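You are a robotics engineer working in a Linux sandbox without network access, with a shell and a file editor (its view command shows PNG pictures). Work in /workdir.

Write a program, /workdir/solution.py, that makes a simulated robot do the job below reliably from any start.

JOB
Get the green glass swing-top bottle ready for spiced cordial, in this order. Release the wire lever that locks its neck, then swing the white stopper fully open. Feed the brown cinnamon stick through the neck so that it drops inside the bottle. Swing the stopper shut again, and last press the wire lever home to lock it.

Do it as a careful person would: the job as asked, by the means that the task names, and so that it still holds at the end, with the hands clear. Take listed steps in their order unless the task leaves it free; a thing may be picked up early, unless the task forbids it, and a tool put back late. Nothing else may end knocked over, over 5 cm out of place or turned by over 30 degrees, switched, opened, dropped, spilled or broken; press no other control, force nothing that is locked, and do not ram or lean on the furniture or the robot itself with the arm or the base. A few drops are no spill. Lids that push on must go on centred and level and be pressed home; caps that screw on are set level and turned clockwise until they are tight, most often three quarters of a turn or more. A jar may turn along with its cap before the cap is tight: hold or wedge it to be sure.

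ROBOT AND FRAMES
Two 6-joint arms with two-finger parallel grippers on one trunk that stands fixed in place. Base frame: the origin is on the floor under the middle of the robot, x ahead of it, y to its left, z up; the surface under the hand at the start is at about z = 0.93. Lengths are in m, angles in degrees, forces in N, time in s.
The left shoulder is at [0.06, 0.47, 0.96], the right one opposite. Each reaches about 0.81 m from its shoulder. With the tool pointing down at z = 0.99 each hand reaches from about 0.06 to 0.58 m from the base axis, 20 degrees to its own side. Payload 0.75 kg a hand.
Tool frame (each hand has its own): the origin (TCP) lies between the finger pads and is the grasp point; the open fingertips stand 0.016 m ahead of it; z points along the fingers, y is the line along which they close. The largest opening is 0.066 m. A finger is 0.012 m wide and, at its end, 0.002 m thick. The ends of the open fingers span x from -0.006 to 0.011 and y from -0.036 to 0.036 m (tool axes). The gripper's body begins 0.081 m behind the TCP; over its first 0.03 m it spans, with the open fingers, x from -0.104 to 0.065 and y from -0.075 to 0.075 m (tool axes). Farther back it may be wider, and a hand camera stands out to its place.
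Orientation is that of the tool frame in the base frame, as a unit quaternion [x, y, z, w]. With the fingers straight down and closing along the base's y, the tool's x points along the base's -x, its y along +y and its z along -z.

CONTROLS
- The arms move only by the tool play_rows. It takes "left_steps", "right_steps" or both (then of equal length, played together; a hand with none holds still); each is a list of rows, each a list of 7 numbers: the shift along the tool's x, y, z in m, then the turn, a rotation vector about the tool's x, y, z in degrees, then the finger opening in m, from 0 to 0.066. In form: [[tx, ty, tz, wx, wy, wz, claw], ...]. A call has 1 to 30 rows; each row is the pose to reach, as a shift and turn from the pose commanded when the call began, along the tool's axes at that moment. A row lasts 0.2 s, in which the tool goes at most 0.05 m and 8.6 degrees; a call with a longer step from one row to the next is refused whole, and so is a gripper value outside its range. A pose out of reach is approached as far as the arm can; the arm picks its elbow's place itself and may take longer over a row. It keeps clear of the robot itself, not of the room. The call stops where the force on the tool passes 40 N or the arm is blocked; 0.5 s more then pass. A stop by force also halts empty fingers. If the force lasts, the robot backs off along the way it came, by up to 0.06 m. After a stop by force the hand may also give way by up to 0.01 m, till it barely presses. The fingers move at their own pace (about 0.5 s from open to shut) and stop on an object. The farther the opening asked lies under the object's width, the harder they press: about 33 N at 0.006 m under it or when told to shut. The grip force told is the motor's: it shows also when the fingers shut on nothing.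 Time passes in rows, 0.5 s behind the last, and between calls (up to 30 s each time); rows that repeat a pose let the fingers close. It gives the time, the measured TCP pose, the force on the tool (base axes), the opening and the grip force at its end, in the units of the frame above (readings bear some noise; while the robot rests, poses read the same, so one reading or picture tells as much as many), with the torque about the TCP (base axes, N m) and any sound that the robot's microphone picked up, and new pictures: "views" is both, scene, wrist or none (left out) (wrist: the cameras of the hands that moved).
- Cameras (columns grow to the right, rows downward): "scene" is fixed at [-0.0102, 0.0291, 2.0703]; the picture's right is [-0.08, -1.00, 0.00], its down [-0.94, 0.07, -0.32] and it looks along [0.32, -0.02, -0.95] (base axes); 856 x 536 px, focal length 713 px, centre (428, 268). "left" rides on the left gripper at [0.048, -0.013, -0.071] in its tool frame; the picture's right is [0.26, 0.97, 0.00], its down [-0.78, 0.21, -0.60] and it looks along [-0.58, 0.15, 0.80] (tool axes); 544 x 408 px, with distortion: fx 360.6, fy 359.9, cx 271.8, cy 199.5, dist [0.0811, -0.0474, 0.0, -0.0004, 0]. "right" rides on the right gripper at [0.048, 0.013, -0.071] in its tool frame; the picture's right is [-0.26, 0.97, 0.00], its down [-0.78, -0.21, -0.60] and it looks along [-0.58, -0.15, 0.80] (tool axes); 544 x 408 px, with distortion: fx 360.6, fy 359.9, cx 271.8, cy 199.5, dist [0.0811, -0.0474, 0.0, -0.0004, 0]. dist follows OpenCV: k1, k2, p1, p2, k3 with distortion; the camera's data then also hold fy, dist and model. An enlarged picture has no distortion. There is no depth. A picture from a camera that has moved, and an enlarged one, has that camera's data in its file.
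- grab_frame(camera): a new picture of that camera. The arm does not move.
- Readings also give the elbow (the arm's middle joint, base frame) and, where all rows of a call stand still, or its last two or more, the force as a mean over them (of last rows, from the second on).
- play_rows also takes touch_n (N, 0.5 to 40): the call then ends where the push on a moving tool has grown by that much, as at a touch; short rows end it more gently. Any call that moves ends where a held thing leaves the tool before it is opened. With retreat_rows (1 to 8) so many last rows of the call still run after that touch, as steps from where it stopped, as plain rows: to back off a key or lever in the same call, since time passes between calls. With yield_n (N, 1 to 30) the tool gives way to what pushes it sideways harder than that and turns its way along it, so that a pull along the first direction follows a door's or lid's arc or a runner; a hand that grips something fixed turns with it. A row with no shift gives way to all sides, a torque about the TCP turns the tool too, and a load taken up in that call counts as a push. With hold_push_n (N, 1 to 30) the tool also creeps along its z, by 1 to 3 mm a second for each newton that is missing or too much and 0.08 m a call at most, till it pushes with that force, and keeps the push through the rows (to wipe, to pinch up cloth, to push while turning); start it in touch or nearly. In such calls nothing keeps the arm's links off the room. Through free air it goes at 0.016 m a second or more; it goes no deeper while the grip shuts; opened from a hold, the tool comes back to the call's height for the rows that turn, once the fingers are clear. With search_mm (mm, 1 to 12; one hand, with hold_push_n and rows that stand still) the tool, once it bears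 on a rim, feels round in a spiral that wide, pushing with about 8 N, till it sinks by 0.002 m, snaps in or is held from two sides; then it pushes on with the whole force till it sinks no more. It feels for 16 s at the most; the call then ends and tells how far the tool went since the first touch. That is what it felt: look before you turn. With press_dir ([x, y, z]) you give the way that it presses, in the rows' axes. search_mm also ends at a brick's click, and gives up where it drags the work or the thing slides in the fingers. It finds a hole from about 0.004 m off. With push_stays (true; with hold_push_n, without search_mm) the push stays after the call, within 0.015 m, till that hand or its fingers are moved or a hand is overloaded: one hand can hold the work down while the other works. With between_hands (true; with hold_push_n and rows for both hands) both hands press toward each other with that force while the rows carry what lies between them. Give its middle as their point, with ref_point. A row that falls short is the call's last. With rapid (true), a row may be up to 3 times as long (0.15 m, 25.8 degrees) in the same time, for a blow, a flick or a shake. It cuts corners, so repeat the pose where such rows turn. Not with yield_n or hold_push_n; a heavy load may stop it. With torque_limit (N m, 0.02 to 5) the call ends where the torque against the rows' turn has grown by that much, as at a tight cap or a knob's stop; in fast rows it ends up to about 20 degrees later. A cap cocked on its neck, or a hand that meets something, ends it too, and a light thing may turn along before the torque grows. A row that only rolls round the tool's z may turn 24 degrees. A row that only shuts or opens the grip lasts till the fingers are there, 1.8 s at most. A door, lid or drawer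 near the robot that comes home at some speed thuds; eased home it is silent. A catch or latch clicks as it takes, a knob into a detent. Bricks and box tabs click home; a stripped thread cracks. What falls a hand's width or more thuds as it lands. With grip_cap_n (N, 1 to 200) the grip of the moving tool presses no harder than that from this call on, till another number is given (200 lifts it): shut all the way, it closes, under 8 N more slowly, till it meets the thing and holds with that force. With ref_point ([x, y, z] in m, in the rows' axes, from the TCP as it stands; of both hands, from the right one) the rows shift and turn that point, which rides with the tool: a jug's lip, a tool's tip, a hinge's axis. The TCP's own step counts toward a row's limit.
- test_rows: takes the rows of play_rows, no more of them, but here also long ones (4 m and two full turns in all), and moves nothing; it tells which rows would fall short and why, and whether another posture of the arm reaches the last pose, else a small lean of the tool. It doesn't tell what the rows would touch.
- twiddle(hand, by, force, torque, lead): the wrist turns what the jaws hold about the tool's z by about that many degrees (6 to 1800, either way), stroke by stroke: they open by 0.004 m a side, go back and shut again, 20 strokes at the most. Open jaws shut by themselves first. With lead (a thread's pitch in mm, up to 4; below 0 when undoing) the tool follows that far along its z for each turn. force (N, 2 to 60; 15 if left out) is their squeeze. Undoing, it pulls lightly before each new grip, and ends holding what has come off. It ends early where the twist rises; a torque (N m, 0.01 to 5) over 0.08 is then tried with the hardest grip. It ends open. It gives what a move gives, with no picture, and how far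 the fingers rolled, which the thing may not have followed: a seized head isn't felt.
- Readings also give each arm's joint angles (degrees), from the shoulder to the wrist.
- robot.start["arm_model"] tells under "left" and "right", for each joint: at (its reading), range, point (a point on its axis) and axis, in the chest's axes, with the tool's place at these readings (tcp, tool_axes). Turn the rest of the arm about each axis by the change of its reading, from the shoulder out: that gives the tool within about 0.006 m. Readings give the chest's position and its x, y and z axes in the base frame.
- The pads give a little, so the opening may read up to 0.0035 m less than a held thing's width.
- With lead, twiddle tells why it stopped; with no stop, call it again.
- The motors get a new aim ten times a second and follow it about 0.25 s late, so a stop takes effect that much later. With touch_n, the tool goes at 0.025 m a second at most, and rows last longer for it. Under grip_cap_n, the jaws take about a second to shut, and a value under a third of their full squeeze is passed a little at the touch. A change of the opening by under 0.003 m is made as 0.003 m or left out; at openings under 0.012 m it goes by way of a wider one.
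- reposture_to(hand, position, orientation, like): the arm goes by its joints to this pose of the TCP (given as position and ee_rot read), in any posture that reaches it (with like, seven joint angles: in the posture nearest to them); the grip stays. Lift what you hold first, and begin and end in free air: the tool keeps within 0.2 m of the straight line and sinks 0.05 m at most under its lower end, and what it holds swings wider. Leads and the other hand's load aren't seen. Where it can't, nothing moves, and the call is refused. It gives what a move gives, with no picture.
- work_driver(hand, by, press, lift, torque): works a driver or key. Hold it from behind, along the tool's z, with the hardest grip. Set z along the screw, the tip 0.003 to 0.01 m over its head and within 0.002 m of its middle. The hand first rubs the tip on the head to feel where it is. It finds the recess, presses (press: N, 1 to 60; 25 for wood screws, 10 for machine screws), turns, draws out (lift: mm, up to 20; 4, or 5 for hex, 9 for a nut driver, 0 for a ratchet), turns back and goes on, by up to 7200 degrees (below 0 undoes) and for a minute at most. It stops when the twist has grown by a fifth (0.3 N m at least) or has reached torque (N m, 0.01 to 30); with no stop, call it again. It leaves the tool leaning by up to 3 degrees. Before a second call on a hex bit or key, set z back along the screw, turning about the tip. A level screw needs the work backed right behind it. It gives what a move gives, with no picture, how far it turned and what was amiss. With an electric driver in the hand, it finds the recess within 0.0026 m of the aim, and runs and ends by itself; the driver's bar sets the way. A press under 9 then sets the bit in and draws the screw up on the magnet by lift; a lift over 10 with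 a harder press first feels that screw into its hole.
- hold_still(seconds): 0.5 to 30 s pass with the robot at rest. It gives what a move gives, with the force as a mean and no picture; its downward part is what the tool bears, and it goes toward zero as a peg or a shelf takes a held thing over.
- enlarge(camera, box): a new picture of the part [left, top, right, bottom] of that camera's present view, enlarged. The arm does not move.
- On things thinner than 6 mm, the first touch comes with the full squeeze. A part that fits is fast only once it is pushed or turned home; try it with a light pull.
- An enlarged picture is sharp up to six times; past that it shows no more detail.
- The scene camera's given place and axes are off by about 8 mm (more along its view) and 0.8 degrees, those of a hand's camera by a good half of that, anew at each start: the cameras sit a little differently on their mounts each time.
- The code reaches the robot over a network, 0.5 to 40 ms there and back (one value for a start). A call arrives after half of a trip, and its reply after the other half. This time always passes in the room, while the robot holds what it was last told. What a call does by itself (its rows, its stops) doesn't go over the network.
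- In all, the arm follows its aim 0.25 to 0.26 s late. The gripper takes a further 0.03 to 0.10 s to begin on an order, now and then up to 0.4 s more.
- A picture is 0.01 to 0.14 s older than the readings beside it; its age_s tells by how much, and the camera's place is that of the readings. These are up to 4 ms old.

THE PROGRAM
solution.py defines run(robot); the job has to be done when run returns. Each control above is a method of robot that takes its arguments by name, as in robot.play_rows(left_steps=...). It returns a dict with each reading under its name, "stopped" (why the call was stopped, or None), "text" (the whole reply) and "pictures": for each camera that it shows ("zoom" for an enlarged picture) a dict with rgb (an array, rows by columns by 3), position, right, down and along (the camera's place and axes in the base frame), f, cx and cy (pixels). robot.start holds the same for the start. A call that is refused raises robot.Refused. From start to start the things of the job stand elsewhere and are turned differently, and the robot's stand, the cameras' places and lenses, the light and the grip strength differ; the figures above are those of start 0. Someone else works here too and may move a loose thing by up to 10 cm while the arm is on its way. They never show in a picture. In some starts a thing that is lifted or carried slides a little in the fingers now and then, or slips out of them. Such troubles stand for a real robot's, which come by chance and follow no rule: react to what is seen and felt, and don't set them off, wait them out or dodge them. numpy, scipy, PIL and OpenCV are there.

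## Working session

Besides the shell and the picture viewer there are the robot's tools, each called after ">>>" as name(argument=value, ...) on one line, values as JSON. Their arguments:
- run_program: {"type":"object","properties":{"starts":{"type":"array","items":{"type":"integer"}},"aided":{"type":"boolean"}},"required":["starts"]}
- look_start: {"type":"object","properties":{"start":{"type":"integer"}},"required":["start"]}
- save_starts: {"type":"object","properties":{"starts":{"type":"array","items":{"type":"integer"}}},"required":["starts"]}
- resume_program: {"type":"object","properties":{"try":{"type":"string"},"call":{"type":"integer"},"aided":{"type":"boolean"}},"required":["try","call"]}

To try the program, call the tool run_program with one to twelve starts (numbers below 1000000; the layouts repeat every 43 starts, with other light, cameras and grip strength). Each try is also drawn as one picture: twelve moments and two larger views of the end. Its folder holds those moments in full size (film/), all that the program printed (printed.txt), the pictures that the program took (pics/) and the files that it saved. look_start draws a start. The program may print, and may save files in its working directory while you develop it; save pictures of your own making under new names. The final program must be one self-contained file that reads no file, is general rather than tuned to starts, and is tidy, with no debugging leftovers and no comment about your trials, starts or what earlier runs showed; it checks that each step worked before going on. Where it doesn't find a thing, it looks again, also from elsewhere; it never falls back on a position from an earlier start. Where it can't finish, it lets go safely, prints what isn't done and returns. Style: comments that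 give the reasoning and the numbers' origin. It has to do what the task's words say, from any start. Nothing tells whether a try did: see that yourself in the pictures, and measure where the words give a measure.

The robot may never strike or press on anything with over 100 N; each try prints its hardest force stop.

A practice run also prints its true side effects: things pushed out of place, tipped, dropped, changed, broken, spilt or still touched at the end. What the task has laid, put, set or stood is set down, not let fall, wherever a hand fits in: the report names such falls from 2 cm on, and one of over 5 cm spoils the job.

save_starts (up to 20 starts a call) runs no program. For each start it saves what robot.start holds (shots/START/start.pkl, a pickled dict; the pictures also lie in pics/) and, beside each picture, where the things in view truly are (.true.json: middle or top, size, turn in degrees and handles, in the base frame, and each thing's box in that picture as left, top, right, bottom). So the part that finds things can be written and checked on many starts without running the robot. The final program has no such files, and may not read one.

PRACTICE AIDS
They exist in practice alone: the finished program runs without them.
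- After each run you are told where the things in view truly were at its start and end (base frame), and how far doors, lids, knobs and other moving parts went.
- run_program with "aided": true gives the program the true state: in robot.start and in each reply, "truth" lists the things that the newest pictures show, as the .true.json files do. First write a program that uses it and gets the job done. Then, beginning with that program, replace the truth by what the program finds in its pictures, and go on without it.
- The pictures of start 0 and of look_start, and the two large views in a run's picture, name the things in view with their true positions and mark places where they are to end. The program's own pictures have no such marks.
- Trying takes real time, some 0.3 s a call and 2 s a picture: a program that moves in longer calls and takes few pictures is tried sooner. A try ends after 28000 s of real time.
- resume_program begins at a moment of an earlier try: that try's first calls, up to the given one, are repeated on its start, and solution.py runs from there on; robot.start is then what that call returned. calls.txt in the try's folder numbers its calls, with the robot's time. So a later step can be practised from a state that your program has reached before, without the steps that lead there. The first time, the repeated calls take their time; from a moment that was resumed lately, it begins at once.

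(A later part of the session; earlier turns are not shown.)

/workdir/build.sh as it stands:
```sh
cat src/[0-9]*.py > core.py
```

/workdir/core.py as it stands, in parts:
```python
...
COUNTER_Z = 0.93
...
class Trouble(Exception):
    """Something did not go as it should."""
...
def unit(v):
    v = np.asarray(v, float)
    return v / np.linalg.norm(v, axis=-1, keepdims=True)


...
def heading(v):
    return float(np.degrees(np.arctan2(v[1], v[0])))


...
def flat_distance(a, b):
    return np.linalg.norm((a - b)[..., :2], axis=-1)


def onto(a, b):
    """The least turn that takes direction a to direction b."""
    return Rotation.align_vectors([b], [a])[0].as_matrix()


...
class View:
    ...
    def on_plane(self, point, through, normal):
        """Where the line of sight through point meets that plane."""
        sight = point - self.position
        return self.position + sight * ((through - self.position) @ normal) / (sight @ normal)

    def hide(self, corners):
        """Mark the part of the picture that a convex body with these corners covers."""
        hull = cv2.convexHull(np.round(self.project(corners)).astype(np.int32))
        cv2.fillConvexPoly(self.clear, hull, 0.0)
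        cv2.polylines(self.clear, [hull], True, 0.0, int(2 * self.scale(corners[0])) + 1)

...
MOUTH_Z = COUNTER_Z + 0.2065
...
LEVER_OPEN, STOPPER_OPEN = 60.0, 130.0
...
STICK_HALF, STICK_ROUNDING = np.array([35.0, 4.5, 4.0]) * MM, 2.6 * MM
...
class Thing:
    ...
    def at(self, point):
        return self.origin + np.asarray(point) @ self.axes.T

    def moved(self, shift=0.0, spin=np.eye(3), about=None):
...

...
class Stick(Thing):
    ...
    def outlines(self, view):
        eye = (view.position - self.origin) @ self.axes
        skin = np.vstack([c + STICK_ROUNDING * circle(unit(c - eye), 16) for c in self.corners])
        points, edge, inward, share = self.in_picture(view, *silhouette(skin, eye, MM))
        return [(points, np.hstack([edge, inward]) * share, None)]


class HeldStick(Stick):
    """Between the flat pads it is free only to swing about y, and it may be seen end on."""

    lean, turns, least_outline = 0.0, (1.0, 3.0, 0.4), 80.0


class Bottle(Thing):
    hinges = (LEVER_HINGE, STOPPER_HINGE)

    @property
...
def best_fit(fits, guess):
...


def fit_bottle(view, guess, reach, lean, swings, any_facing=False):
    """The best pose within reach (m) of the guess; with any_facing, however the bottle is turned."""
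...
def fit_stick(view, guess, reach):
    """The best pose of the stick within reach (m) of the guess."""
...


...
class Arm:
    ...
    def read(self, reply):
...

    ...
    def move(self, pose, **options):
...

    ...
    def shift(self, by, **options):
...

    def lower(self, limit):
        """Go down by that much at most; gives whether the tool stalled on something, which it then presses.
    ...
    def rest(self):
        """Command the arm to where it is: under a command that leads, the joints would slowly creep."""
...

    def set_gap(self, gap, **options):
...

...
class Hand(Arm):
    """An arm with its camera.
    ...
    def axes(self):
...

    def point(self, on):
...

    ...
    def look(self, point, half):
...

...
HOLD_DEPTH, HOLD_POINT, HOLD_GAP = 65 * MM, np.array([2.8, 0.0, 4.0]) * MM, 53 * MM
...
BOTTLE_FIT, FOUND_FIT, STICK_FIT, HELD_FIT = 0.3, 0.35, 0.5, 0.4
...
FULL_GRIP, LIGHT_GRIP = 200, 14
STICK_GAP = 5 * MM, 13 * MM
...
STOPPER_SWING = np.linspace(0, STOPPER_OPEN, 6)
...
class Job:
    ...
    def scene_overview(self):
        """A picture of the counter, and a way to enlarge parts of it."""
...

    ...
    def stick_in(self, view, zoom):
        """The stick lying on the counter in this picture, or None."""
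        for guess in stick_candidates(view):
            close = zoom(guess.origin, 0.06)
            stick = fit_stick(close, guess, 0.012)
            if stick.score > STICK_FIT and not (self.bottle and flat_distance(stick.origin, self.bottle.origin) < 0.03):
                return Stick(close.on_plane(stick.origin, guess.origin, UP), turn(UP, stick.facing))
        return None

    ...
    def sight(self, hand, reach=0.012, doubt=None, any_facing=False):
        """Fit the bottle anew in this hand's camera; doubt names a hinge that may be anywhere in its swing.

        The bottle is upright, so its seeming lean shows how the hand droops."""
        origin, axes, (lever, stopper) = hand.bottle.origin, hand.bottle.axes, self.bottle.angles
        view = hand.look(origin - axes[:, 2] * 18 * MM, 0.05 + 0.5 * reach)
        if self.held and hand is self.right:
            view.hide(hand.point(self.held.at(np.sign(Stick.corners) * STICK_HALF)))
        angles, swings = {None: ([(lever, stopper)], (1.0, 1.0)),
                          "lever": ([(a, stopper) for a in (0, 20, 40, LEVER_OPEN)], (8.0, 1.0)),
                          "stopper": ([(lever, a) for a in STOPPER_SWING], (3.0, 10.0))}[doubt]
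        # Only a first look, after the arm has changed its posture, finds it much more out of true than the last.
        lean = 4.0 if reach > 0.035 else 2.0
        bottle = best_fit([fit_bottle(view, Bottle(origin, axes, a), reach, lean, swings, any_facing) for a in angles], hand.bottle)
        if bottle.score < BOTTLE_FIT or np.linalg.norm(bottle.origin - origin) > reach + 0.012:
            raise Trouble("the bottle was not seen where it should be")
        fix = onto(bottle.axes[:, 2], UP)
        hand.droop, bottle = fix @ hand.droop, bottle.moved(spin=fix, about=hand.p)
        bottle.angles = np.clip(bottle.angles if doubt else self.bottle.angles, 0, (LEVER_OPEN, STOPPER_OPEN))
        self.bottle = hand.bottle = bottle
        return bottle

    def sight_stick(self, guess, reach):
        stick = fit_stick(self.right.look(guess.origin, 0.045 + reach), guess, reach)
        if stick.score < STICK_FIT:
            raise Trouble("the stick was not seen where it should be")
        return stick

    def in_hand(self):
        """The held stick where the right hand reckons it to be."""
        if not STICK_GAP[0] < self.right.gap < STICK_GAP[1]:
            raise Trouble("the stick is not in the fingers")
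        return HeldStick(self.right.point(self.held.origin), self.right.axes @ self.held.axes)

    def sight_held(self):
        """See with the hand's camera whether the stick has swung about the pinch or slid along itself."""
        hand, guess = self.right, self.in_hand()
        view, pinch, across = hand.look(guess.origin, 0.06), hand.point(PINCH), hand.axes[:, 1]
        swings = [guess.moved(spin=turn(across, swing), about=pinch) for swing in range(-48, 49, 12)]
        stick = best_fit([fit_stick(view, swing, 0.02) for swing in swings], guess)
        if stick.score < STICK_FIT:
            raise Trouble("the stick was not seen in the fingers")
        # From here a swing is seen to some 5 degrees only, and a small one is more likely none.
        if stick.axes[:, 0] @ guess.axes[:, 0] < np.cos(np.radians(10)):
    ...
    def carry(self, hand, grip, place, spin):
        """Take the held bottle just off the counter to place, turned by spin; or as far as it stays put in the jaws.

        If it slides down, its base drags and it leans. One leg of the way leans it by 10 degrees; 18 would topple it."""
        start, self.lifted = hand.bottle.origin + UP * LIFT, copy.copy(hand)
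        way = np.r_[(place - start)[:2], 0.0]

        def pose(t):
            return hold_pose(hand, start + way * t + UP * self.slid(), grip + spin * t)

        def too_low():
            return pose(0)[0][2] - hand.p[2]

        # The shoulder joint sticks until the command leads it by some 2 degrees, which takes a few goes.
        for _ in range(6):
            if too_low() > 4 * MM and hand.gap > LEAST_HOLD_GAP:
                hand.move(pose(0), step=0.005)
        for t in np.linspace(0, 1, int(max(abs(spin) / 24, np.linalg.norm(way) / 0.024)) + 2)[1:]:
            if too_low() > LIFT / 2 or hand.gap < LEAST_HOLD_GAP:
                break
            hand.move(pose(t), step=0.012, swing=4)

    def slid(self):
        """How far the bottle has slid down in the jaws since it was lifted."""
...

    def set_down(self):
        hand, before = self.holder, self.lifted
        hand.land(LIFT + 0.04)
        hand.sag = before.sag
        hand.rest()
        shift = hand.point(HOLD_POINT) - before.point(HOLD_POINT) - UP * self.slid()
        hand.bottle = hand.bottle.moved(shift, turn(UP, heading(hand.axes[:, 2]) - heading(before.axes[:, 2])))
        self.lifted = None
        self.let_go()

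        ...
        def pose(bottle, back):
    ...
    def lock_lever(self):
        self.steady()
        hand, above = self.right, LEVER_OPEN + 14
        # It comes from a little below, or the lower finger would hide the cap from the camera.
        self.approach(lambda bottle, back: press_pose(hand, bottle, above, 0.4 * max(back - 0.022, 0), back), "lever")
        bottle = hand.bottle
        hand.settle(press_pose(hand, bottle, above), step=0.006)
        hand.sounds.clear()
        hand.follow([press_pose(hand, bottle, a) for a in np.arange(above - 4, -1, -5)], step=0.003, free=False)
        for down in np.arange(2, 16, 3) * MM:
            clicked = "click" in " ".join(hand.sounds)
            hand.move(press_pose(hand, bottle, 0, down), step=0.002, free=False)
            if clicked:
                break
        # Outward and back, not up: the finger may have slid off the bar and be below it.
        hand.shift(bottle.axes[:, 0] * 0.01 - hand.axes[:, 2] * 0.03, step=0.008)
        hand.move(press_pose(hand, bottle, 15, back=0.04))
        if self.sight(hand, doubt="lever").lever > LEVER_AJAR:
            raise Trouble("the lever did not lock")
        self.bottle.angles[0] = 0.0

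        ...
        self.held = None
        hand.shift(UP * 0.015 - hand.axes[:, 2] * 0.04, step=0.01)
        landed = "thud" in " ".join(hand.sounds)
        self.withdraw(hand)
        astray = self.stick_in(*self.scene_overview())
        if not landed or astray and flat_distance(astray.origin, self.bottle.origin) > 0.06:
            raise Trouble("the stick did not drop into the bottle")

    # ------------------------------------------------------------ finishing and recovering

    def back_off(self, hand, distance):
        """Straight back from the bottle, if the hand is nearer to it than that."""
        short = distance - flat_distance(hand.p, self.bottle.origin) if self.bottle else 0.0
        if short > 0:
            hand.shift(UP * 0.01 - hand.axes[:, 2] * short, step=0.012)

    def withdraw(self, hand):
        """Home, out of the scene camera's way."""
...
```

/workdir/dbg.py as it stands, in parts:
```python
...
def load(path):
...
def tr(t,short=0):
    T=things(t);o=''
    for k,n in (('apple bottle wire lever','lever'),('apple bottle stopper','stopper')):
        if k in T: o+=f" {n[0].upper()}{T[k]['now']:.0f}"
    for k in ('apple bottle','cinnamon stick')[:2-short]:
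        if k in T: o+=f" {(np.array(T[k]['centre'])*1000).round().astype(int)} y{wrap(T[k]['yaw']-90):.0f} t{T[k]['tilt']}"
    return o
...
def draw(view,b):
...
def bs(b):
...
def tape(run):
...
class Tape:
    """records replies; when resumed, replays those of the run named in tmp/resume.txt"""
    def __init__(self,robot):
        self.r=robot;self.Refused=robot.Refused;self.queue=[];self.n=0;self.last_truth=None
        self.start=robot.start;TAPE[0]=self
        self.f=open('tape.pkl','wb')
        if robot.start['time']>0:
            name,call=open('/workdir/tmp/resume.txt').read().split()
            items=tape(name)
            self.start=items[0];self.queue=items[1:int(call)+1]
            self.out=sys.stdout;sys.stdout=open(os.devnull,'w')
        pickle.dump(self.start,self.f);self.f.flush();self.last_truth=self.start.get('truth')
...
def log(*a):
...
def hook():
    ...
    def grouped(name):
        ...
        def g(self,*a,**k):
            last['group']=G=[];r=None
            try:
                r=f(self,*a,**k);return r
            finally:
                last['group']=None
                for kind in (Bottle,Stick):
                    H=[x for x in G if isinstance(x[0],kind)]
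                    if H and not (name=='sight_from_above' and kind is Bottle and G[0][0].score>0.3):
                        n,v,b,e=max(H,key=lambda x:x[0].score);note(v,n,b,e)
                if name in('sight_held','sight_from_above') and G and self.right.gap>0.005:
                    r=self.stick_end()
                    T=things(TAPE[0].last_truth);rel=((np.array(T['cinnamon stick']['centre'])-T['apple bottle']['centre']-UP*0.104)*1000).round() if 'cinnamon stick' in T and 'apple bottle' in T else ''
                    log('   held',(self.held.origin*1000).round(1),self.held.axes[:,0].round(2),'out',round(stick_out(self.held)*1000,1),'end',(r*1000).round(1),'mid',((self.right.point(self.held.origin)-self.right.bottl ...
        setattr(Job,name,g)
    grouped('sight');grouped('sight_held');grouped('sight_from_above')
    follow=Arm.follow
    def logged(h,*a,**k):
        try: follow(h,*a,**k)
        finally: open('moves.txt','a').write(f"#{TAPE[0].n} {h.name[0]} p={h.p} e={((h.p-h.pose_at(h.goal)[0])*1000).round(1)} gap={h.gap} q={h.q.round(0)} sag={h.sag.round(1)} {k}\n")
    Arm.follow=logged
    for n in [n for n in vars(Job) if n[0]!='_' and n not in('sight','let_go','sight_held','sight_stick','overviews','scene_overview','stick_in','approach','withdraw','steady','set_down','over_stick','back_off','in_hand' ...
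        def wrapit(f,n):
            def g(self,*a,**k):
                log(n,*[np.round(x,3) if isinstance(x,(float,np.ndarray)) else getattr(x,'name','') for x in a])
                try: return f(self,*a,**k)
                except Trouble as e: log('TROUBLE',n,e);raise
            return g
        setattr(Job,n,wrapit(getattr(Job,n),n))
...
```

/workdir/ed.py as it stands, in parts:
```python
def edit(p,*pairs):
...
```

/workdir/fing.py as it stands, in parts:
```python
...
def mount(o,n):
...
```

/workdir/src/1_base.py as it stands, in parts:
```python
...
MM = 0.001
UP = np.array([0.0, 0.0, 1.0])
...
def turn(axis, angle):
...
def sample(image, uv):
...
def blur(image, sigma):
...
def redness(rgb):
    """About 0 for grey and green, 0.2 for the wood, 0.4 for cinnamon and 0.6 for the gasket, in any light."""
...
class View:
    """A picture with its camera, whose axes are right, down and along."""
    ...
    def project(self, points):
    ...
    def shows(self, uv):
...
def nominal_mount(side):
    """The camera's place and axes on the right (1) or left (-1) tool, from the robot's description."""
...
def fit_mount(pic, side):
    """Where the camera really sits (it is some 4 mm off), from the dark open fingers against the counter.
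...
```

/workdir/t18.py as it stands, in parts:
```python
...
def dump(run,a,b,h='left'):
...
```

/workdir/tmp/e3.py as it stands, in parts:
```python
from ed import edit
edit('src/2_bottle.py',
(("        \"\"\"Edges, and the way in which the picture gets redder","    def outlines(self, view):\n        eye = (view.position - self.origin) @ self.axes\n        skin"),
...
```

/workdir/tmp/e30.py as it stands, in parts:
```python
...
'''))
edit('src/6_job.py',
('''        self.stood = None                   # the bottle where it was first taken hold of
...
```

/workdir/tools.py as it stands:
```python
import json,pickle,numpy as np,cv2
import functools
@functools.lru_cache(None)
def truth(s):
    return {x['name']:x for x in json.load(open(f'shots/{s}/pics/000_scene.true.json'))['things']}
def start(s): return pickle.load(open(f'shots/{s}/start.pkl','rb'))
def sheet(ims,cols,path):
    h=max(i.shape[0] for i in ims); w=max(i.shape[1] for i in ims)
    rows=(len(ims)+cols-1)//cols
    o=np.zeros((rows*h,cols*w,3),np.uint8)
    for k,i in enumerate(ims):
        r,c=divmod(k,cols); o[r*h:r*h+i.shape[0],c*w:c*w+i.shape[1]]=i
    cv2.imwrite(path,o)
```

```bash
cd /workdir && sed -n 201,235p src/1_base.py; cat > t21.py <<'E'
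from dbg import *
T=tape('026_start14')
class R: pass
r=R();r.start=T[0]
for n in('left','right'):
    h=Hand(r,n);m0=nominal_mount(h.inward)
    print(n,h.calibrated,(h.mount[0]-m0[0])*1000,Rotation.from_matrix(m0[1].T@h.mount[1]).as_rotvec(degrees=True),fit_mount(h.lens,h.inward)[1])
v,g,e,t,n=pickle.load(open('runs/026_start14/look03.pkl','rb'))
pic=T[10][1]['pictures']['zoom'];v0=View(pic)
b=np.array(t['apple bottle']['centre'])+UP*.104
print(v.position,v0.position,v.size,v.f,v.centre);print(v.axes,v0.axes)
print('proj truth',v.project(b),v0.project(b),'guess',v.project(g.origin))
im=draw(v,Bottle(b,turn(UP,-26)))
cv2.imwrite('tmp/a.png',np.hstack([im,T[0]['pictures']['left']['rgb'][:,:,::-1]]))
E
python t21.py
```

```text
def fit_mount(pic, side):
    """Where the camera really sits (it is some 4 mm off), from the dark open fingers against the counter.

    Gives the mount and the share of the fingers' outline that agrees with it."""
    view = View(pic)
    place, axes = nominal_mount(side)
    fingers = [along(((FINGER_OUTLINE + [0, FULL_GAP / 2, 0]) * [1, s, 1])[::-s], 2 * MM) for s in (-1, 1)]
    points, runs = (np.vstack(v) for v in zip(*fingers))

    def pixels(x, pts=points):
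        return view.pixel((pts - place - x[:3] * MM) @ axes @ turn(x[3:], 1))

    x = np.zeros(6)
    out = unit(pixels(x, points + runs * MM) - pixels(x))[:, ::-1] * [1, -1]
    # First every shift within 16 mm, for the greatest step from dark to light across the outline.
    steps = np.arange(-16.0, 16.1)
    shifts = np.stack(np.meshgrid(steps, steps, steps[::2]), -1).reshape(-1, 3) @ axes.T
    uv = view.pixel((points[::2] - place - shifts[:, None] * MM) @ axes)
    light = np.log(blur(view.rgb, 1.5).max(2) + 10)
    step = sample(light, uv + 3 * out[::2]) - sample(light, uv - 3 * out[::2])
    x[:3] = shifts[np.clip(step, -0.5, 0.5).mean(1).argmax()]
    # Then shift and turn (the mount's turn is off by about half a degree) onto the nearest edges.
    light = blur(view.rgb, 0.8).max(2)
    for reach in (7, 4, 2.5):
        line = pixels(x)[:, None] + out[:, None] * np.arange(-reach, reach + 0.01, 0.25)[:, None]
        step = sample(light, line + out[:, None]) - sample(light, line - out[:, None])
        edge, weight = line[np.arange(len(line)), step.argmax(1)], np.clip(step.max(1) / 15, 0, 1)
        fit = least_squares(lambda x: np.r_[weight * ((pixels(x) - edge) * out).sum(1), x[3:] / 0.5],
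                            x, loss="soft_l1", f_scale=0.7)
        x = fit.x
    return (place + x[:3] * MM, axes @ turn(x[3:], 1)), np.mean((np.abs(fit.fun[:-3]) < 1.2) & (weight > 0.5))


left True [3.7199 0.982  0.4646] [-0.1157  0.4083 -0.3384] 0.9090909090909091
right True [-5.6778 -5.7398  3.5858] [ 0.0571 -0.4218  0.2156] 0.9545454545454546
[0.3674 0.1961 1.0551] [0.3662 0.196  1.0594] [544 410] [622. 622.] [286.4 338.8]
[[ 0.6184 -0.3308  0.7128]
 [ 0.7417  0.5456 -0.3902]
 [-0.2598  0.77    0.5828]] [[ 0.6216 -0.3341  0.7085]
 [ 0.7424  0.5398 -0.3968]
 [-0.2499  0.7727  0.5836]]
proj truth [224.2637 133.2795] [232.6123 123.4173] guess [259.2513 137.3998]Traceback (most recent call last):
  File "/workdir/t21.py", line 14, in <module>
    cv2.imwrite('tmp/a.png',np.hstack([im,T[0]['pictures']['left']['rgb'][:,:,::-1]]))
                            ~~~~~~~~~^^^^^^^^^^^^^^^^^^^^^^^^^^^^^^^^^^^^^^^^^^^^^^^^
    return _nx.concatenate(arrs, 1, dtype=dtype, casting=casting)
           ~~~~~~~~~~~~~~~^^^^^^^^^^^^^^^^^^^^^^^^^^^^^^^^^^^^^^^
ValueError: all the input array dimensions except for the concatenation axis must match exactly, but along dimension 0, the array at index 0 has size 410 and the array at index 1 has size 408
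```

View /workdir/tmp/a.png

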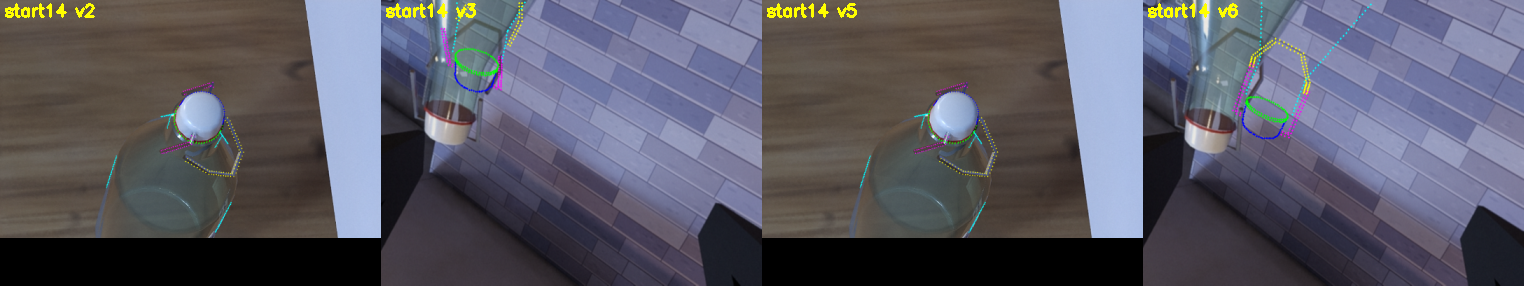

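```bash
cd /workdir && cat > t21.py <<'E'
from dbg import *
import time
v,g,e,t,n=pickle.load(open('runs/026_start14/look03.pkl','rb'))
ims=[]
for reach,lean in((0.05,4),(0.07,4),(0.1,4),(0.1,7)):
    t0=time.time();b=fit_bottle(v,g,reach,lean,(1.,1.),True);print(reach,lean,bs(b),np.linalg.norm(b.origin-g.origin),time.time()-t0);ims.append(draw(v,b))
sheet(ims,4,'tmp/a.png')
E
python t21.py; grep -h -A1 "come_near" runs/02[3-6]_start*/log.txt | head -0; python - <<'E'
import glob,re,numpy as np,pickle,sys
sys.path.insert(0,'/workdir')
from dbg import *
o=[]
for d in sorted(glob.glob('/workdir/runs/02[3-6]_start*')):
    for f in sorted(glob.glob(d+'/look*.pkl')):
        v,g,e,t,n=pickle.load(open(f,'rb'))
        if e and e[0] and e[0][0]>=0.04 and v.size[0]==544 and n.score>(0.3 if n.hinges else 0.5):
            s=g.origin-v.position;dd=n.origin-g.origin;al=dd@unit(s)
            o.append((np.linalg.norm(dd-al*unit(s))*1e3,al*1e3,np.degrees(np.arccos(n.axes[2,2])),'b' if n.hinges else 's',d[-11:],f[-6:-4],n.score))
o.sort(reverse=True);print(len(o))
for x in o[:14]: print('%.0f %.0f %.1f %s %s %s %.2f'%x)
print(np.percentile([x[0] for x in o],[50,75,90]),np.percentile([abs(x[1]) for x in o],[50,75,90,100]),np.percentile([x[2] for x in o],[50,75,90,100]))
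E
```

```text
0.05 4 [ 545   -5 1141] tilt [  5.1 -10. ] psi -25 L-0 S-1 =0.19 0.06030019468206277 0.9444682598114014
0.07 4 [ 505   26 1153] tilt [-5.6 -2.3] psi -30 L1 S-1 =0.54 0.05982817472416023 0.9637908935546875
0.1 4 [ 505   26 1153] tilt [-5.5 -2.3] psi -30 L1 S-1 =0.54 0.059832932313579563 1.1660716533660889
0.1 7 [ 505   26 1153] tilt [-5.5 -2.4] psi -30 L1 S-0 =0.54 0.05982417250262506 1.193230390548706
297
95 43 4.9 b 024_start32 77 0.31
89 13 10.6 b 024_start32 41 0.31
88 64 3.9 b 026_start12 05 0.30
50 14 3.3 s 026_start13 27 0.55
43 -11 5.1 b 023_start10 03 0.60
43 -3 6.7 b /026_start8 03 0.54
41 8 2.7 b 023_start22 21 0.59
39 6 3.2 b 024_start22 21 0.59
39 -1 10.8 b 025_start39 38 0.57
38 2 3.0 b 025_start22 22 0.59
38 -10 3.8 b /023_start3 13 0.61
38 2 10.3 b 025_start39 23 0.56
38 -3 4.1 s /024_start1 26 0.62
38 2 10.6 b 025_start39 13 0.56
[13.2636 21.899  29.2551] [ 4.352   9.893  15.2893 64.1443] [ 2.7124  3.9519  5.2347 10.7602]
```

View /workdir/tmp/a.png

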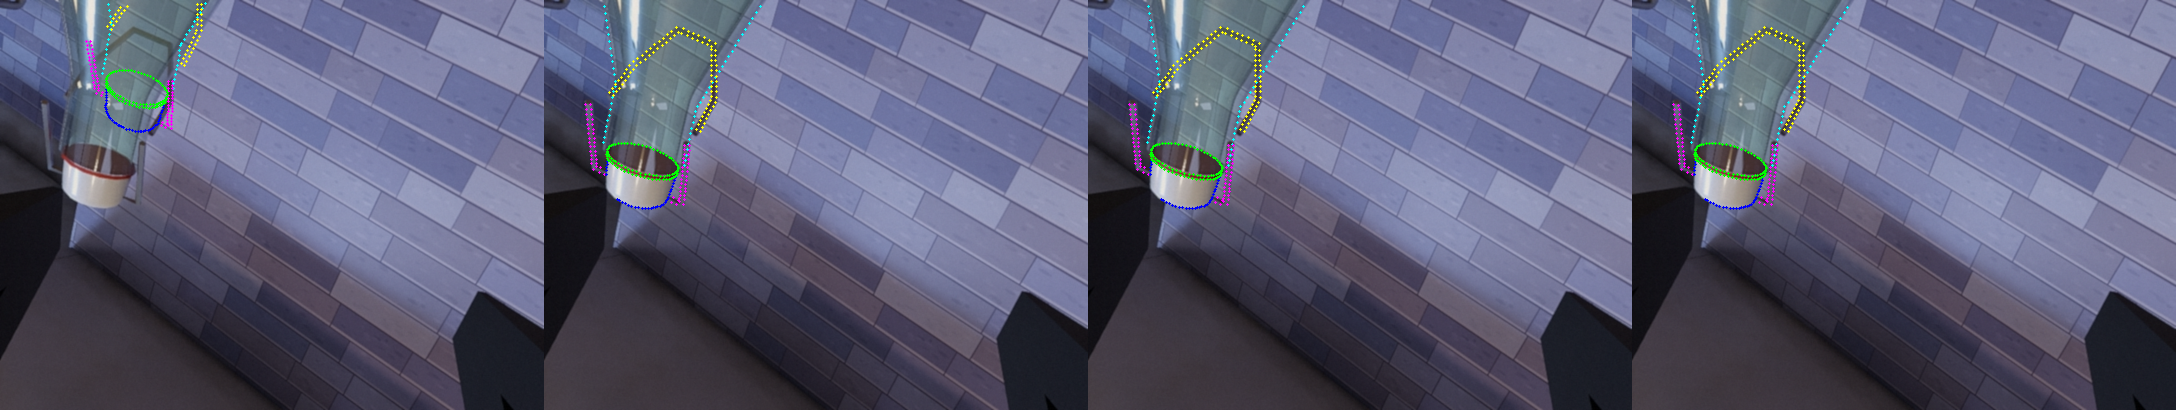

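```bash
cd /workdir && cat > t22.py <<'E'
from dbg import *
rows=[]
for d in sorted(glob.glob('runs/02[0-6]_start*')):
    for f in sorted(glob.glob(d+'/look*.pkl')):
        try: v,g,e,t,n=pickle.load(open(f,'rb'))
        except Exception as ex: continue
        if type(n).__name__!='Stick' or n.score<0.38: continue
        s=t.get('cinnamon stick')
        true=s is not None and abs(s['centre'][2]-0.934)<0.006 and flat_distance(v.on_plane(n.origin,np.array([0,0,.934]),UP),np.array(s['centre']))<0.065
        rows.append((d[5:],int(f.split('look')[1][:-4]),true,v,n))
pickle.dump(rows,open('tmp/sticks.pkl','wb'))
print(len(rows),sum(r[2] for r in rows))
print('true',np.sort([r[4].score for r in rows if r[2]])[:25].round(2))
F=sorted([r for r in rows if not r[2]],key=lambda r:-r[4].score)
for r in F[:24]: print(r[0],r[1],r[3].size,bs(r[4]))
ims=[]
for r in F[:12]:
    im=cv2.resize(draw(r[3],r[4]),(400,300));cv2.putText(im,f'{r[0][-7:]} {r[1]} {r[4].score:.2f}',(4,16),0,0.55,(0,255,255),2);ims.append(im)
sheet(ims,4,'tmp/a.png')
E
python t22.py
```

```text
373 326
true [0.55 0.59 0.59 0.59 0.6  0.6  0.6  0.6  0.6  0.61 0.61 0.62 0.62 0.62 0.62 0.62 0.62 0.62 0.62 0.62 0.62 0.62 0.62 0.62 0.62]
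026_start5 88 [544 410] [ 698 -510  940] tilt [-1.7 -7.4] psi 167 =0.57
026_start5 75 [544 410] [ 660 -516  981] tilt [-0.8 -4.7] psi 147 =0.55
026_start5 52 [544 410] [ 649 -398  935] tilt [-1.3  5.4] psi 1 =0.55
026_start5 74 [544 410] [ 635 -508  986] tilt [-0.9 -2.1] psi 154 =0.54
026_start5 125 [544 410] [ 715 -512  942] tilt [-2.2 11.5] psi 167 =0.54
026_start5 73 [544 410] [ 643 -501  941] tilt [-2.9 -8.9] psi 166 =0.54
026_start5 110 [544 410] [ 717 -410  936] tilt [-0.7 -5.6] psi -0 =0.53
026_start5 90 [544 410] [ 675 -506  967] tilt [-5.8 -8. ] psi 149 =0.53
020_start17 30 [856 536] [ 457    8 1145] tilt [  6.3 -57. ] psi 133 =0.53
026_start5 89 [544 410] [ 687 -515  953] tilt [-2.  -5.6] psi 158 =0.52
020_start17 33 [856 536] [ 437   51 1161] tilt [  6.1 -57. ] psi -77 =0.52
026_start5 111 [544 410] [ 687 -415  959] tilt [-0.8 -6.4] psi 175 =0.51
026_start5 87 [544 410] [ 732 -518  940] tilt [ 1.7 12.9] psi 166 =0.50
026_start5 126 [544 410] [ 698 -516  979] tilt [-1.9 -6.7] psi 160 =0.50
025_start11 41 [856 536] [423 142 929] tilt [ 3.3 -1.3] psi 17 =0.50
020_start17 28 [856 536] [ 465  -35 1143] tilt [  7.6 -56.8] psi -123 =0.49
026_start5 112 [544 410] [ 692 -411  959] tilt [-0.5 -1.6] psi -179 =0.48
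024_start37 49 [856 536] [522 149 937] tilt [0.9 5.5] psi 16 =0.47
025_start27 40 [856 536] [373 177 933] tilt [ 1.7 -0.1] psi 17 =0.47
020_start17 31 [856 536] [ 437   50 1180] tilt [  6.1 -57. ] psi 31 =0.47
024_start26 56 [856 536] [369 232 935] tilt [-1.  -1.2] psi 6 =0.47
023_start3 44 [856 536] [ 448 -461  933] tilt [-0.1  3.6] psi 0 =0.46
024_start19 39 [856 536] [ 351 -448  932] tilt [0.1 2.1] psi 1 =0.46
023_start10 40 [856 536] [ 383 -304  930] tilt [-0.3 11.9] psi -0 =0.46
```

View /workdir/tmp/a.png

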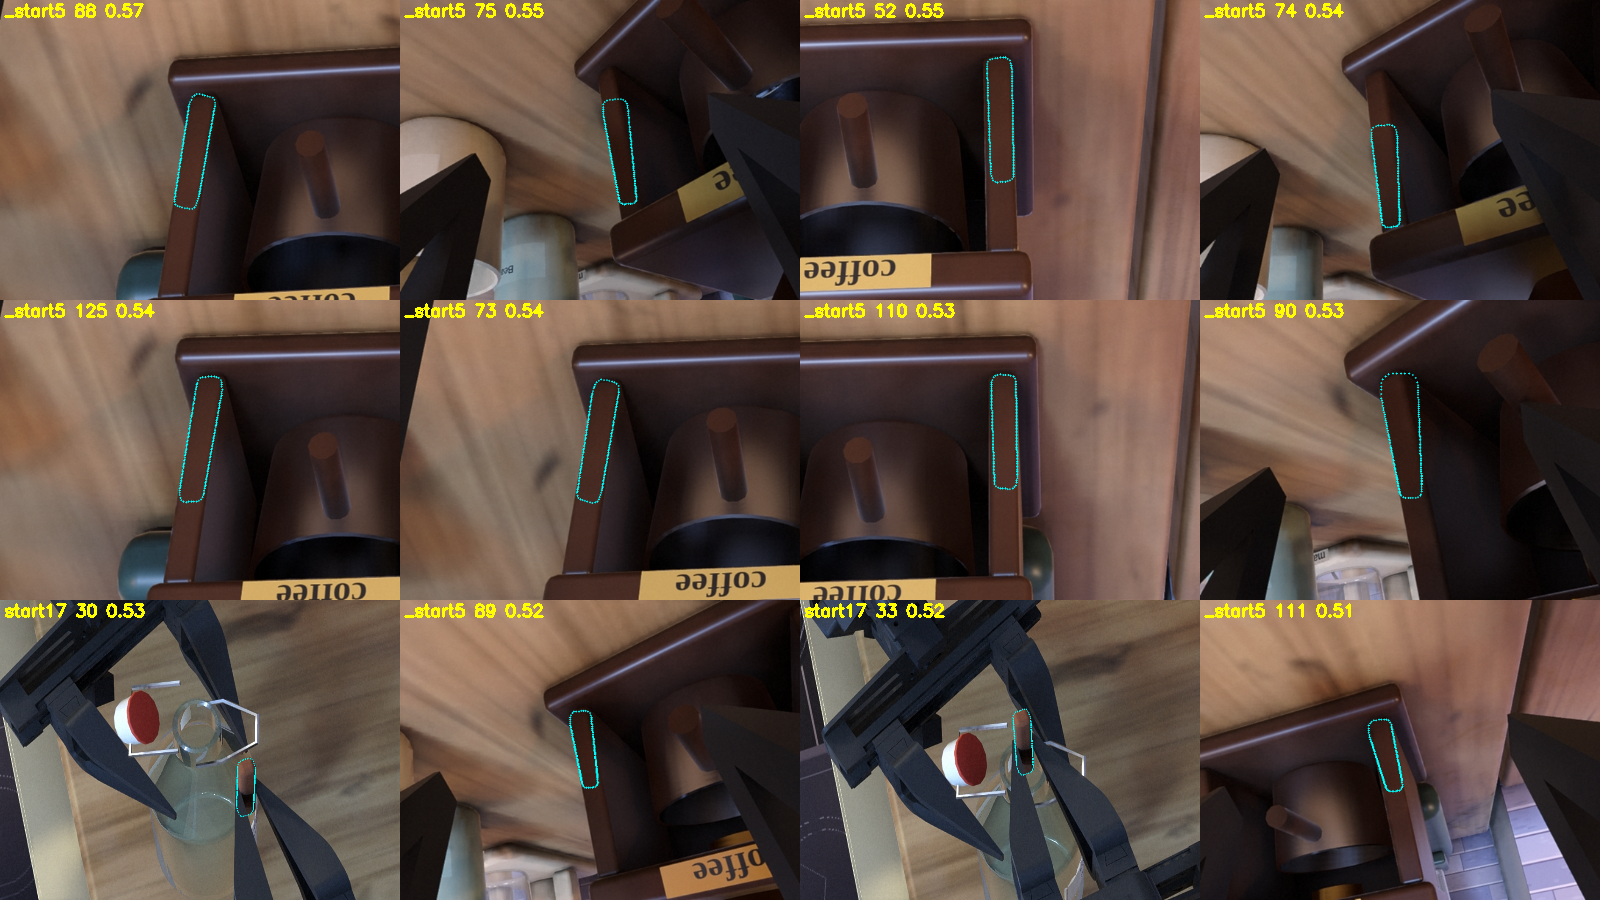

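```bash
cd /workdir && grep -n "def redness" -A6 src/1_base.py && cat > t23.py <<'E'
from dbg import *
rows=[r for r in pickle.load(open('tmp/sticks.pkl','rb')) if r[4].origin[2]<1.0]
def stands_out(view,stick):
    red=redness(blur(view.rgb,1.0))
    def patch(xs,ys):
        uv=view.project(stick.at(np.array([[x,y,0] for x in xs for y in ys])*MM))
        ok=view.shows(uv)
        return np.median(sample(red,uv)[ok]) if ok.any() else np.nan
    L=np.arange(-28,29,4)
    return patch(L,(-2,0,2)),[patch(L,(10,13)),patch(L,(-10,-13)),patch((42,45,48),(-2,0,2)),patch((-42,-45,-48),(-2,0,2))]
T=[];F=[]
for run,k,true,v,n in rows:
    i,o=stands_out(v,n);(T if true else F).append((i-np.nanmax(o),i,np.round(o,2),run,k,n.score,v.size[0]))
T.sort(key=lambda x:x[0]);F.sort(key=lambda x:-x[0])
for x in T[:10]: print('T %.2f %.2f %s %s %d %.2f %d'%x)
print(np.percentile([x[0] for x in T],[5,25,50,95]))
for x in F[:10]: print('F %.2f %.2f %s %s %d %.2f %d'%x)
E
python t23.py
```

```text
110:def redness(rgb):
111-    """About 0 for grey and green, 0.2 for the wood, 0.4 for cinnamon and 0.6 for the gasket, in any light."""
112-    return (rgb[..., 0] - np.maximum(rgb[..., 1], rgb[..., 2])) / (rgb[..., 0] + 15)
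113-
114-
115-def edges(rgb):
116-    """The edge's direction at each pixel as a doubled angle. Any clear edge has a length near 1,
T 0.01 0.37 [0.16 0.18 0.36 0.24] 020_start1 22 0.60 544
T 0.05 0.39 [0.17 0.25 0.21 0.34] 021_start23 62 0.63 544
T 0.06 0.30 [0.1  0.12 0.25 0.08] 023_start10 26 0.70 544
T 0.06 0.39 [0.19 0.24 0.22 0.33] 021_start23 92 0.63 544
T 0.06 0.35 [0.1  0.19 0.18 0.29] 024_start42 28 0.66 544
T 0.07 0.39 [0.18 0.24 0.21 0.32] 021_start23 84 0.62 544
T 0.07 0.31 [0.14 0.13 0.23 0.11] 024_start31 23 0.64 544
T 0.08 0.35 [0.14 0.21  nan 0.28] 026_start12 27 0.65 544
T 0.08 0.39 [0.17 0.24 0.21 0.31] 021_start23 54 0.63 544
T 0.09 0.39 [0.19 0.23 0.22 0.3 ] 022_start23 65 0.63 544
[0.1111 0.1432 0.1649 0.2034]
F 0.43 0.12 [-0.31 -0.37 -0.38 -0.35] 025_start32 37 0.39 856
F 0.29 0.16 [-0.16 -0.26 -0.13 -0.26] 026_start9 40 0.39 856
F 0.20 0.18 [-0.16 -0.27 -0.02 -0.25] 025_start27 40 0.47 856
F 0.15 0.13 [-0.3  -0.34 -0.03 -0.11] 024_start22 42 0.43 856
F 0.05 0.14 [-0.43 -0.05  0.06  0.09] 025_start39 73 0.44 856
F 0.04 0.36 [0.15 0.12 0.27 0.31] 026_start5 90 0.53 544
F 0.04 0.36 [0.31 0.15 0.3  0.32] 026_start5 112 0.48 544
F 0.03 0.14 [-0.41 -0.05  0.07  0.11] 026_start39 45 0.44 856
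F 0.02 0.36 [0.13 0.2  0.3  0.34] 026_start5 89 0.52 544
F 0.02 0.34 [0.15 0.18 0.18 0.32] 026_start5 73 0.54 544
```

```bash
cd /workdir && cat t16.py; sed -i 's/(42,45,48)/(46,49,52)/; s/(-42,-45,-48)/(-46,-49,-52)/' t23.py && cat >> t23.py <<'E'
print('scene only');S=[x for x in T if x[-1]==856]
for x in S[:6]: print('T %.2f %.2f %s %s %d %.2f %d'%x)
print('least inside',np.sort([x[1] for x in T])[:8].round(2))
for x in [x for x in F if x[1]>0.2][:6]: print('F %.2f %.2f %s %s %d %.2f %d'%x)
E
python t23.py | grep -v "^F 0.[1-4]"
```

```text
from dbg import *
from multiprocessing import Pool
def one(f):
    v,g,e,t,n=pickle.load(open(f,'rb'))
    if not isinstance(g,Stick) or (isinstance(g,HeldStick) and v.size[0]!=544): return None
    s=fit_stick(v,g,*e[0],**e[1]);return f,type(g).__name__,v.size[0],n.score,s.score,np.linalg.norm(v.project(s.origin)-v.project(n.origin))/v.scale(n.origin)
if __name__=='__main__':
    fs=sorted(glob.glob('runs/02[34]_start*/look*.pkl'))
    R=[r for r in Pool(2).map(one,fs) if r]
    for k in set(r[1:3] for r in R):
        for good in (1,0):
            A=np.array([r[3:] for r in R if r[1:3]==k and (r[3]>0.5)==good])
            if len(A): print(k,good,len(A),'old',A[:,0].min().round(2),A[:,0].max().round(2),'new',A[:,1].min().round(2),A[:,1].max().round(2),'shift',A[:,2].max().round(1))
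    print([(r[0][5:],round(r[3],2),round(r[4],2)) for r in R if 0.4<r[4]<0.57])
T 0.05 0.30 [0.1  0.12 0.26 0.09] 023_start10 26 0.70 544
T 0.05 0.39 [0.17 0.25 0.21 0.34] 021_start23 62 0.63 544
T 0.06 0.35 [0.1  0.19 0.18 0.29] 024_start42 28 0.66 544
T 0.06 0.39 [0.19 0.24 0.22 0.33] 021_start23 92 0.63 544
T 0.07 0.39 [0.17 0.24 0.21 0.32] 021_start23 54 0.63 544
T 0.07 0.39 [0.18 0.24 0.22 0.32] 021_start23 84 0.62 544
T 0.07 0.31 [0.14 0.13 0.23 0.06] 024_start31 23 0.64 544
T 0.08 0.35 [0.14 0.21  nan 0.28] 026_start12 27 0.65 544
T 0.08 0.34 [0.15 0.16 0.26 0.12] 023_start26 43 0.71 544
T 0.08 0.39 [0.19 0.23 0.22 0.3 ] 022_start23 65 0.63 544
[0.1098 0.1429 0.1656 0.2064]
F 0.05 0.18 [-0.16 -0.27  0.13 -0.21] 025_start27 40 0.47 856
F 0.05 0.16 [-0.16 -0.26  0.11 -0.21] 026_start9 40 0.39 856
F 0.04 0.36 [0.31 0.15 0.31 0.32] 026_start5 112 0.48 544
F 0.04 0.14 [-0.43 -0.05  0.07  0.1 ] 025_start39 73 0.44 856
F 0.04 0.36 [0.15 0.12 0.25 0.32] 026_start5 90 0.53 544
F 0.03 0.36 [0.13 0.2  0.24 0.34] 026_start5 89 0.52 544
F 0.02 0.36 [0.14 0.13 0.33 0.31] 026_start5 75 0.55 544
F 0.02 0.14 [-0.41 -0.05  0.06  0.11] 026_start39 45 0.44 856
scene only
T 0.13 0.33 [0.14 0.2  0.11 0.12] 026_start5 25 0.68 856
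T 0.13 0.31 [0.15 0.18 0.13 0.13] 025_start41 1 0.65 856
T 0.13 0.34 [0.18 0.18 0.16 0.21] 025_start2 28 0.59 856
T 0.13 0.32 [0.16 0.17 0.16 0.19] 025_start2 2 0.61 856
T 0.13 0.34 [0.14 0.2  0.12 0.12] 026_start5 1 0.69 856
T 0.14 0.35 [0.21 0.18 0.17 0.13] 024_start31 1 0.63 856
least inside [0.27 0.28 0.28 0.28 0.29 0.29 0.29 0.29]
F 0.04 0.36 [0.31 0.15 0.31 0.32] 026_start5 112 0.48 544
F 0.04 0.36 [0.15 0.12 0.25 0.32] 026_start5 90 0.53 544
F 0.03 0.36 [0.13 0.2  0.24 0.34] 026_start5 89 0.52 544
F 0.02 0.36 [0.14 0.13 0.33 0.31] 026_start5 75 0.55 544
F 0.02 0.34 [0.15 0.18 0.04 0.32] 026_start5 73 0.54 544
F 0.01 0.36 [0.16 0.21 0.34 0.25] 026_start5 52 0.55 544
```

```bash
cd /workdir && cp core.py core_old.py && cat > tmp/e31.py <<'E'
from ed import edit
edit('src/2_bottle.py',
('''        return [(points, np.hstack([edge, inward]) * share, None)]
''','''        return [(points, np.hstack([edge, inward]) * share, None)]

    def stands_out(self, view):
        """Whether it is redder than both its sides and both its ends: a true one is by 0.13 and more.

        A streak in the wood or the brown edge of something larger goes on past an end, and gives under 0.05."""
        red, middle, body, beyond = redness(blur(view.rgb, 1.0)), np.arange(-2, 3, 2), np.arange(-28, 29, 4), np.arange(46, 53, 3)
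        patches = [view.project(self.at(np.array(list(itertools.product(xs, ys, [0]))) * MM))
                   for xs, ys in ((body, middle), (body, middle + 12), (body, middle - 12), (beyond, middle), (-beyond, middle))]
        reds = [np.median(sample(red, uv)) for uv in patches]
        return reds[0] - max(reds[1:]) > 0.08
'''))
edit('src/6_job.py',
('''            if stick.score > STICK_FIT and not (self.bottle and flat_distance(stick.origin, self.bottle.origin) < 0.03):
''','''            in_bottle = self.bottle and flat_distance(stick.origin, self.bottle.origin) < 0.03
            if stick.score > STICK_FIT and stick.stands_out(close) and not in_bottle:
'''),
(('''        view = hand.look(origin - axes[:, 2] * 18 * MM, 0.05 + 0.5 * reach)''','''        fix = onto(bottle.axes[:, 2], UP)'''),
'''        angles, swings = {None: ([(lever, stopper)], (1.0, 1.0)),
                          "lever": ([(a, stopper) for a in (0, 20, 40, LEVER_OPEN)], (8.0, 1.0)),
                          "stopper": ([(lever, a) for a in STOPPER_SWING], (3.0, 10.0))}[doubt]
        # If it is not there, a second look goes twice as wide, and asks for a better fit in return.
        for reach, least in ((reach, BOTTLE_FIT), (2 * reach, FOUND_FIT)):
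            view = hand.look(origin - axes[:, 2] * 18 * MM, 0.05 + 0.5 * reach)
            if self.held and hand is self.right:
                view.hide(hand.point(self.held.at(np.sign(Stick.corners) * STICK_HALF)))
            # Only a first look, after the arm has changed its posture, finds it much more out of true than the last.
            lean = 4.0 if reach > 0.035 else 2.0
            fits = [fit_bottle(view, Bottle(origin, axes, a), reach, lean, swings, any_facing) for a in angles]
            bottle = best_fit(fits, hand.bottle)
            if bottle.score > least and np.linalg.norm(bottle.origin - origin) < reach + 0.012:
                break
        else:
            raise Trouble("the bottle was not seen where it should be")
'''),
(('''    def sight_stick(self, guess, reach):''','''    def in_hand(self):'''),
'''    def sight_stick(self, guess, reach):
        """Fit the lying stick in the right hand's camera; if it is not there, twice as wide but more strictly."""
        for wide in (1, 2):
            view = self.right.look(guess.origin, 0.045 + wide * reach)
            stick = fit_stick(view, guess, wide * reach)
            if stick.score > STICK_FIT and (wide == 1 or stick.stands_out(view)):
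                return stick
        raise Trouble("the stick was not seen where it should be")

    def base_offset(self):
        """Where the carried bottle's base is from under the jaws, which it can swing between; None if unseen."""
        hand, before = self.holder, self.lifted
        pinch = hand.point(HOLD_POINT)
        guess = before.bottle.moved(pinch - before.point(HOLD_POINT) - UP * self.slid(), hand.axes @ before.axes.T,
                                    before.point(HOLD_POINT))
        view = hand.look(guess.origin - UP * 18 * MM, 0.06)
        swings = [guess.moved(spin=turn(hand.axes[:, 1], swing), about=pinch) for swing in range(-16, 17, 8)]
        bottle = best_fit([fit_bottle(view, swing, 0.012, 2.5, (1.0, 1.0)) for swing in swings], guess)
        return (bottle.at(UP * (COUNTER_Z - MOUTH_Z)) - pinch) * [1, 1, 0] if bottle.score > BOTTLE_FIT else None

'''),
('''            hand.move(pose(t), step=0.012, swing=4)
''','''            hand.move(pose(t), step=0.012, swing=4)
            self.base_offset()
'''),
('''        hand.sag = before.sag
        hand.rest()
''','''        hand.sag = before.sag
        hand.rest()
        self.base_offset()
'''),
(('''        hand.sounds.clear()
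        # Opened no wider''','''    # ------------------------------------------------------------ finishing'''),
'''        self.drop_stick()

    def drop_stick(self):
        """Let go of the stick in the mouth. Its landing is not always heard, so the fingers feel that it has gone."""
        hand = self.right
        for _ in range(3):
            # Opened no wider than this, the fingers keep clear of the bail.
            hand.set_gap(0.017)
            hand.set_gap(0.0, grip_cap_n=LIGHT_GRIP)
            if hand.gap < STICK_GAP[0]:
                break
            hand.lower(4 * MM)
        else:
            raise Trouble("the stick is stuck in the neck")
        self.held = None
        hand.shift(UP * 0.015 - hand.axes[:, 2] * 0.04, step=0.01)
        self.withdraw(hand)
        astray = self.stick_in(*self.scene_overview())
        if astray and flat_distance(astray.origin, self.bottle.origin) > 0.06:
            raise Trouble("the stick fell beside the bottle")

'''))
E
PYTHONPATH=. python tmp/e31.py && sh build.sh && cat ed.py && cat solution.py && python - <<'E'
import re
s=open('/workdir/dbg.py').read()
s=s.replace("grouped('sight');","grouped('base_offset');grouped('sight');")
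s=s.replace("                if name in('sight_held','sight_from_above') and G","                if name=='base_offset':\n                    h=self.holder;log('   base',None if r is None else (r@turn(UP,heading(h.axes[:,2]))*1000).round()[:2],'gap',h.gap,'dz',round((h.p[2]-self.lifted.p[2]-self.slid())*1000))\n                if name in('sight_held','sight_from_above') and G")
s=s.replace("'recover','slid')","'recover','slid','base_offset')")
s+='''
def legacy(names):
    """while the tape replays, these Job methods are those of core_old.py"""
    import core_old,types
    for n in names:
        def mk(new,old):
            old=types.FunctionType(old.__code__,core.__dict__,n,old.__defaults__)
            return lambda self,*a,**k:(old if TAPE[0].queue else new)(self,*a,**k)
        setattr(Job,n,mk(getattr(Job,n),getattr(core_old.Job,n)))
'''
open('/workdir/dbg.py','w').write(s)
E
grep -n "235\|234" runs/026_start12/calls.txt | cut -c1-150 | head
```

```text
def edit(p,*pairs):
    s=open(p).read()
    for a,b in pairs:
        if isinstance(a,tuple):
            i=s.index(a[0]);j=s.index(a[1],i);s=s[:i]+b+s[j:]
        else:
            assert a in s,a
            s=s.replace(a,b)
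    open(p,'w').write(s)
import sys
sys.path.insert(0,'/workdir')
from dbg import *
def run(robot):
    robot=Tape(robot);hook()
    core.run(robot)
158:158 235.4 s play_rows
234:234 359.9 s enlarge
235:235 361.5 s play_rows
```

```bash
cd /workdir && python - <<'E'
s=open('dbg.py').read()
s=s.replace("""            name,call=open('/workdir/tmp/resume.txt').read().split()
            items=tape(name)
""","""            opts=[(l.split(),tape(l.split()[0]+'/../'+l.split()[0])) for l in open('/workdir/tmp/resume.txt') if l.strip()]
            (name,call),items=min(opts,key=lambda o:abs(o[1][int(o[0][1])][1]['time']-robot.start['time']))
""")
open('dbg.py','w').write(s)
E
printf '026_start12 235\n026_start13 231\n026_start8 237\n' > tmp/resume.txt
cat > solution.py <<'E'
import sys
sys.path.insert(0,'/workdir')
from dbg import *
def run(robot):
    robot=Tape(robot);legacy(['feed_stick','carry','set_down','sight','sight_stick','stick_in']);hook()
    core.run(robot)
E
```

```text
(no output)
```

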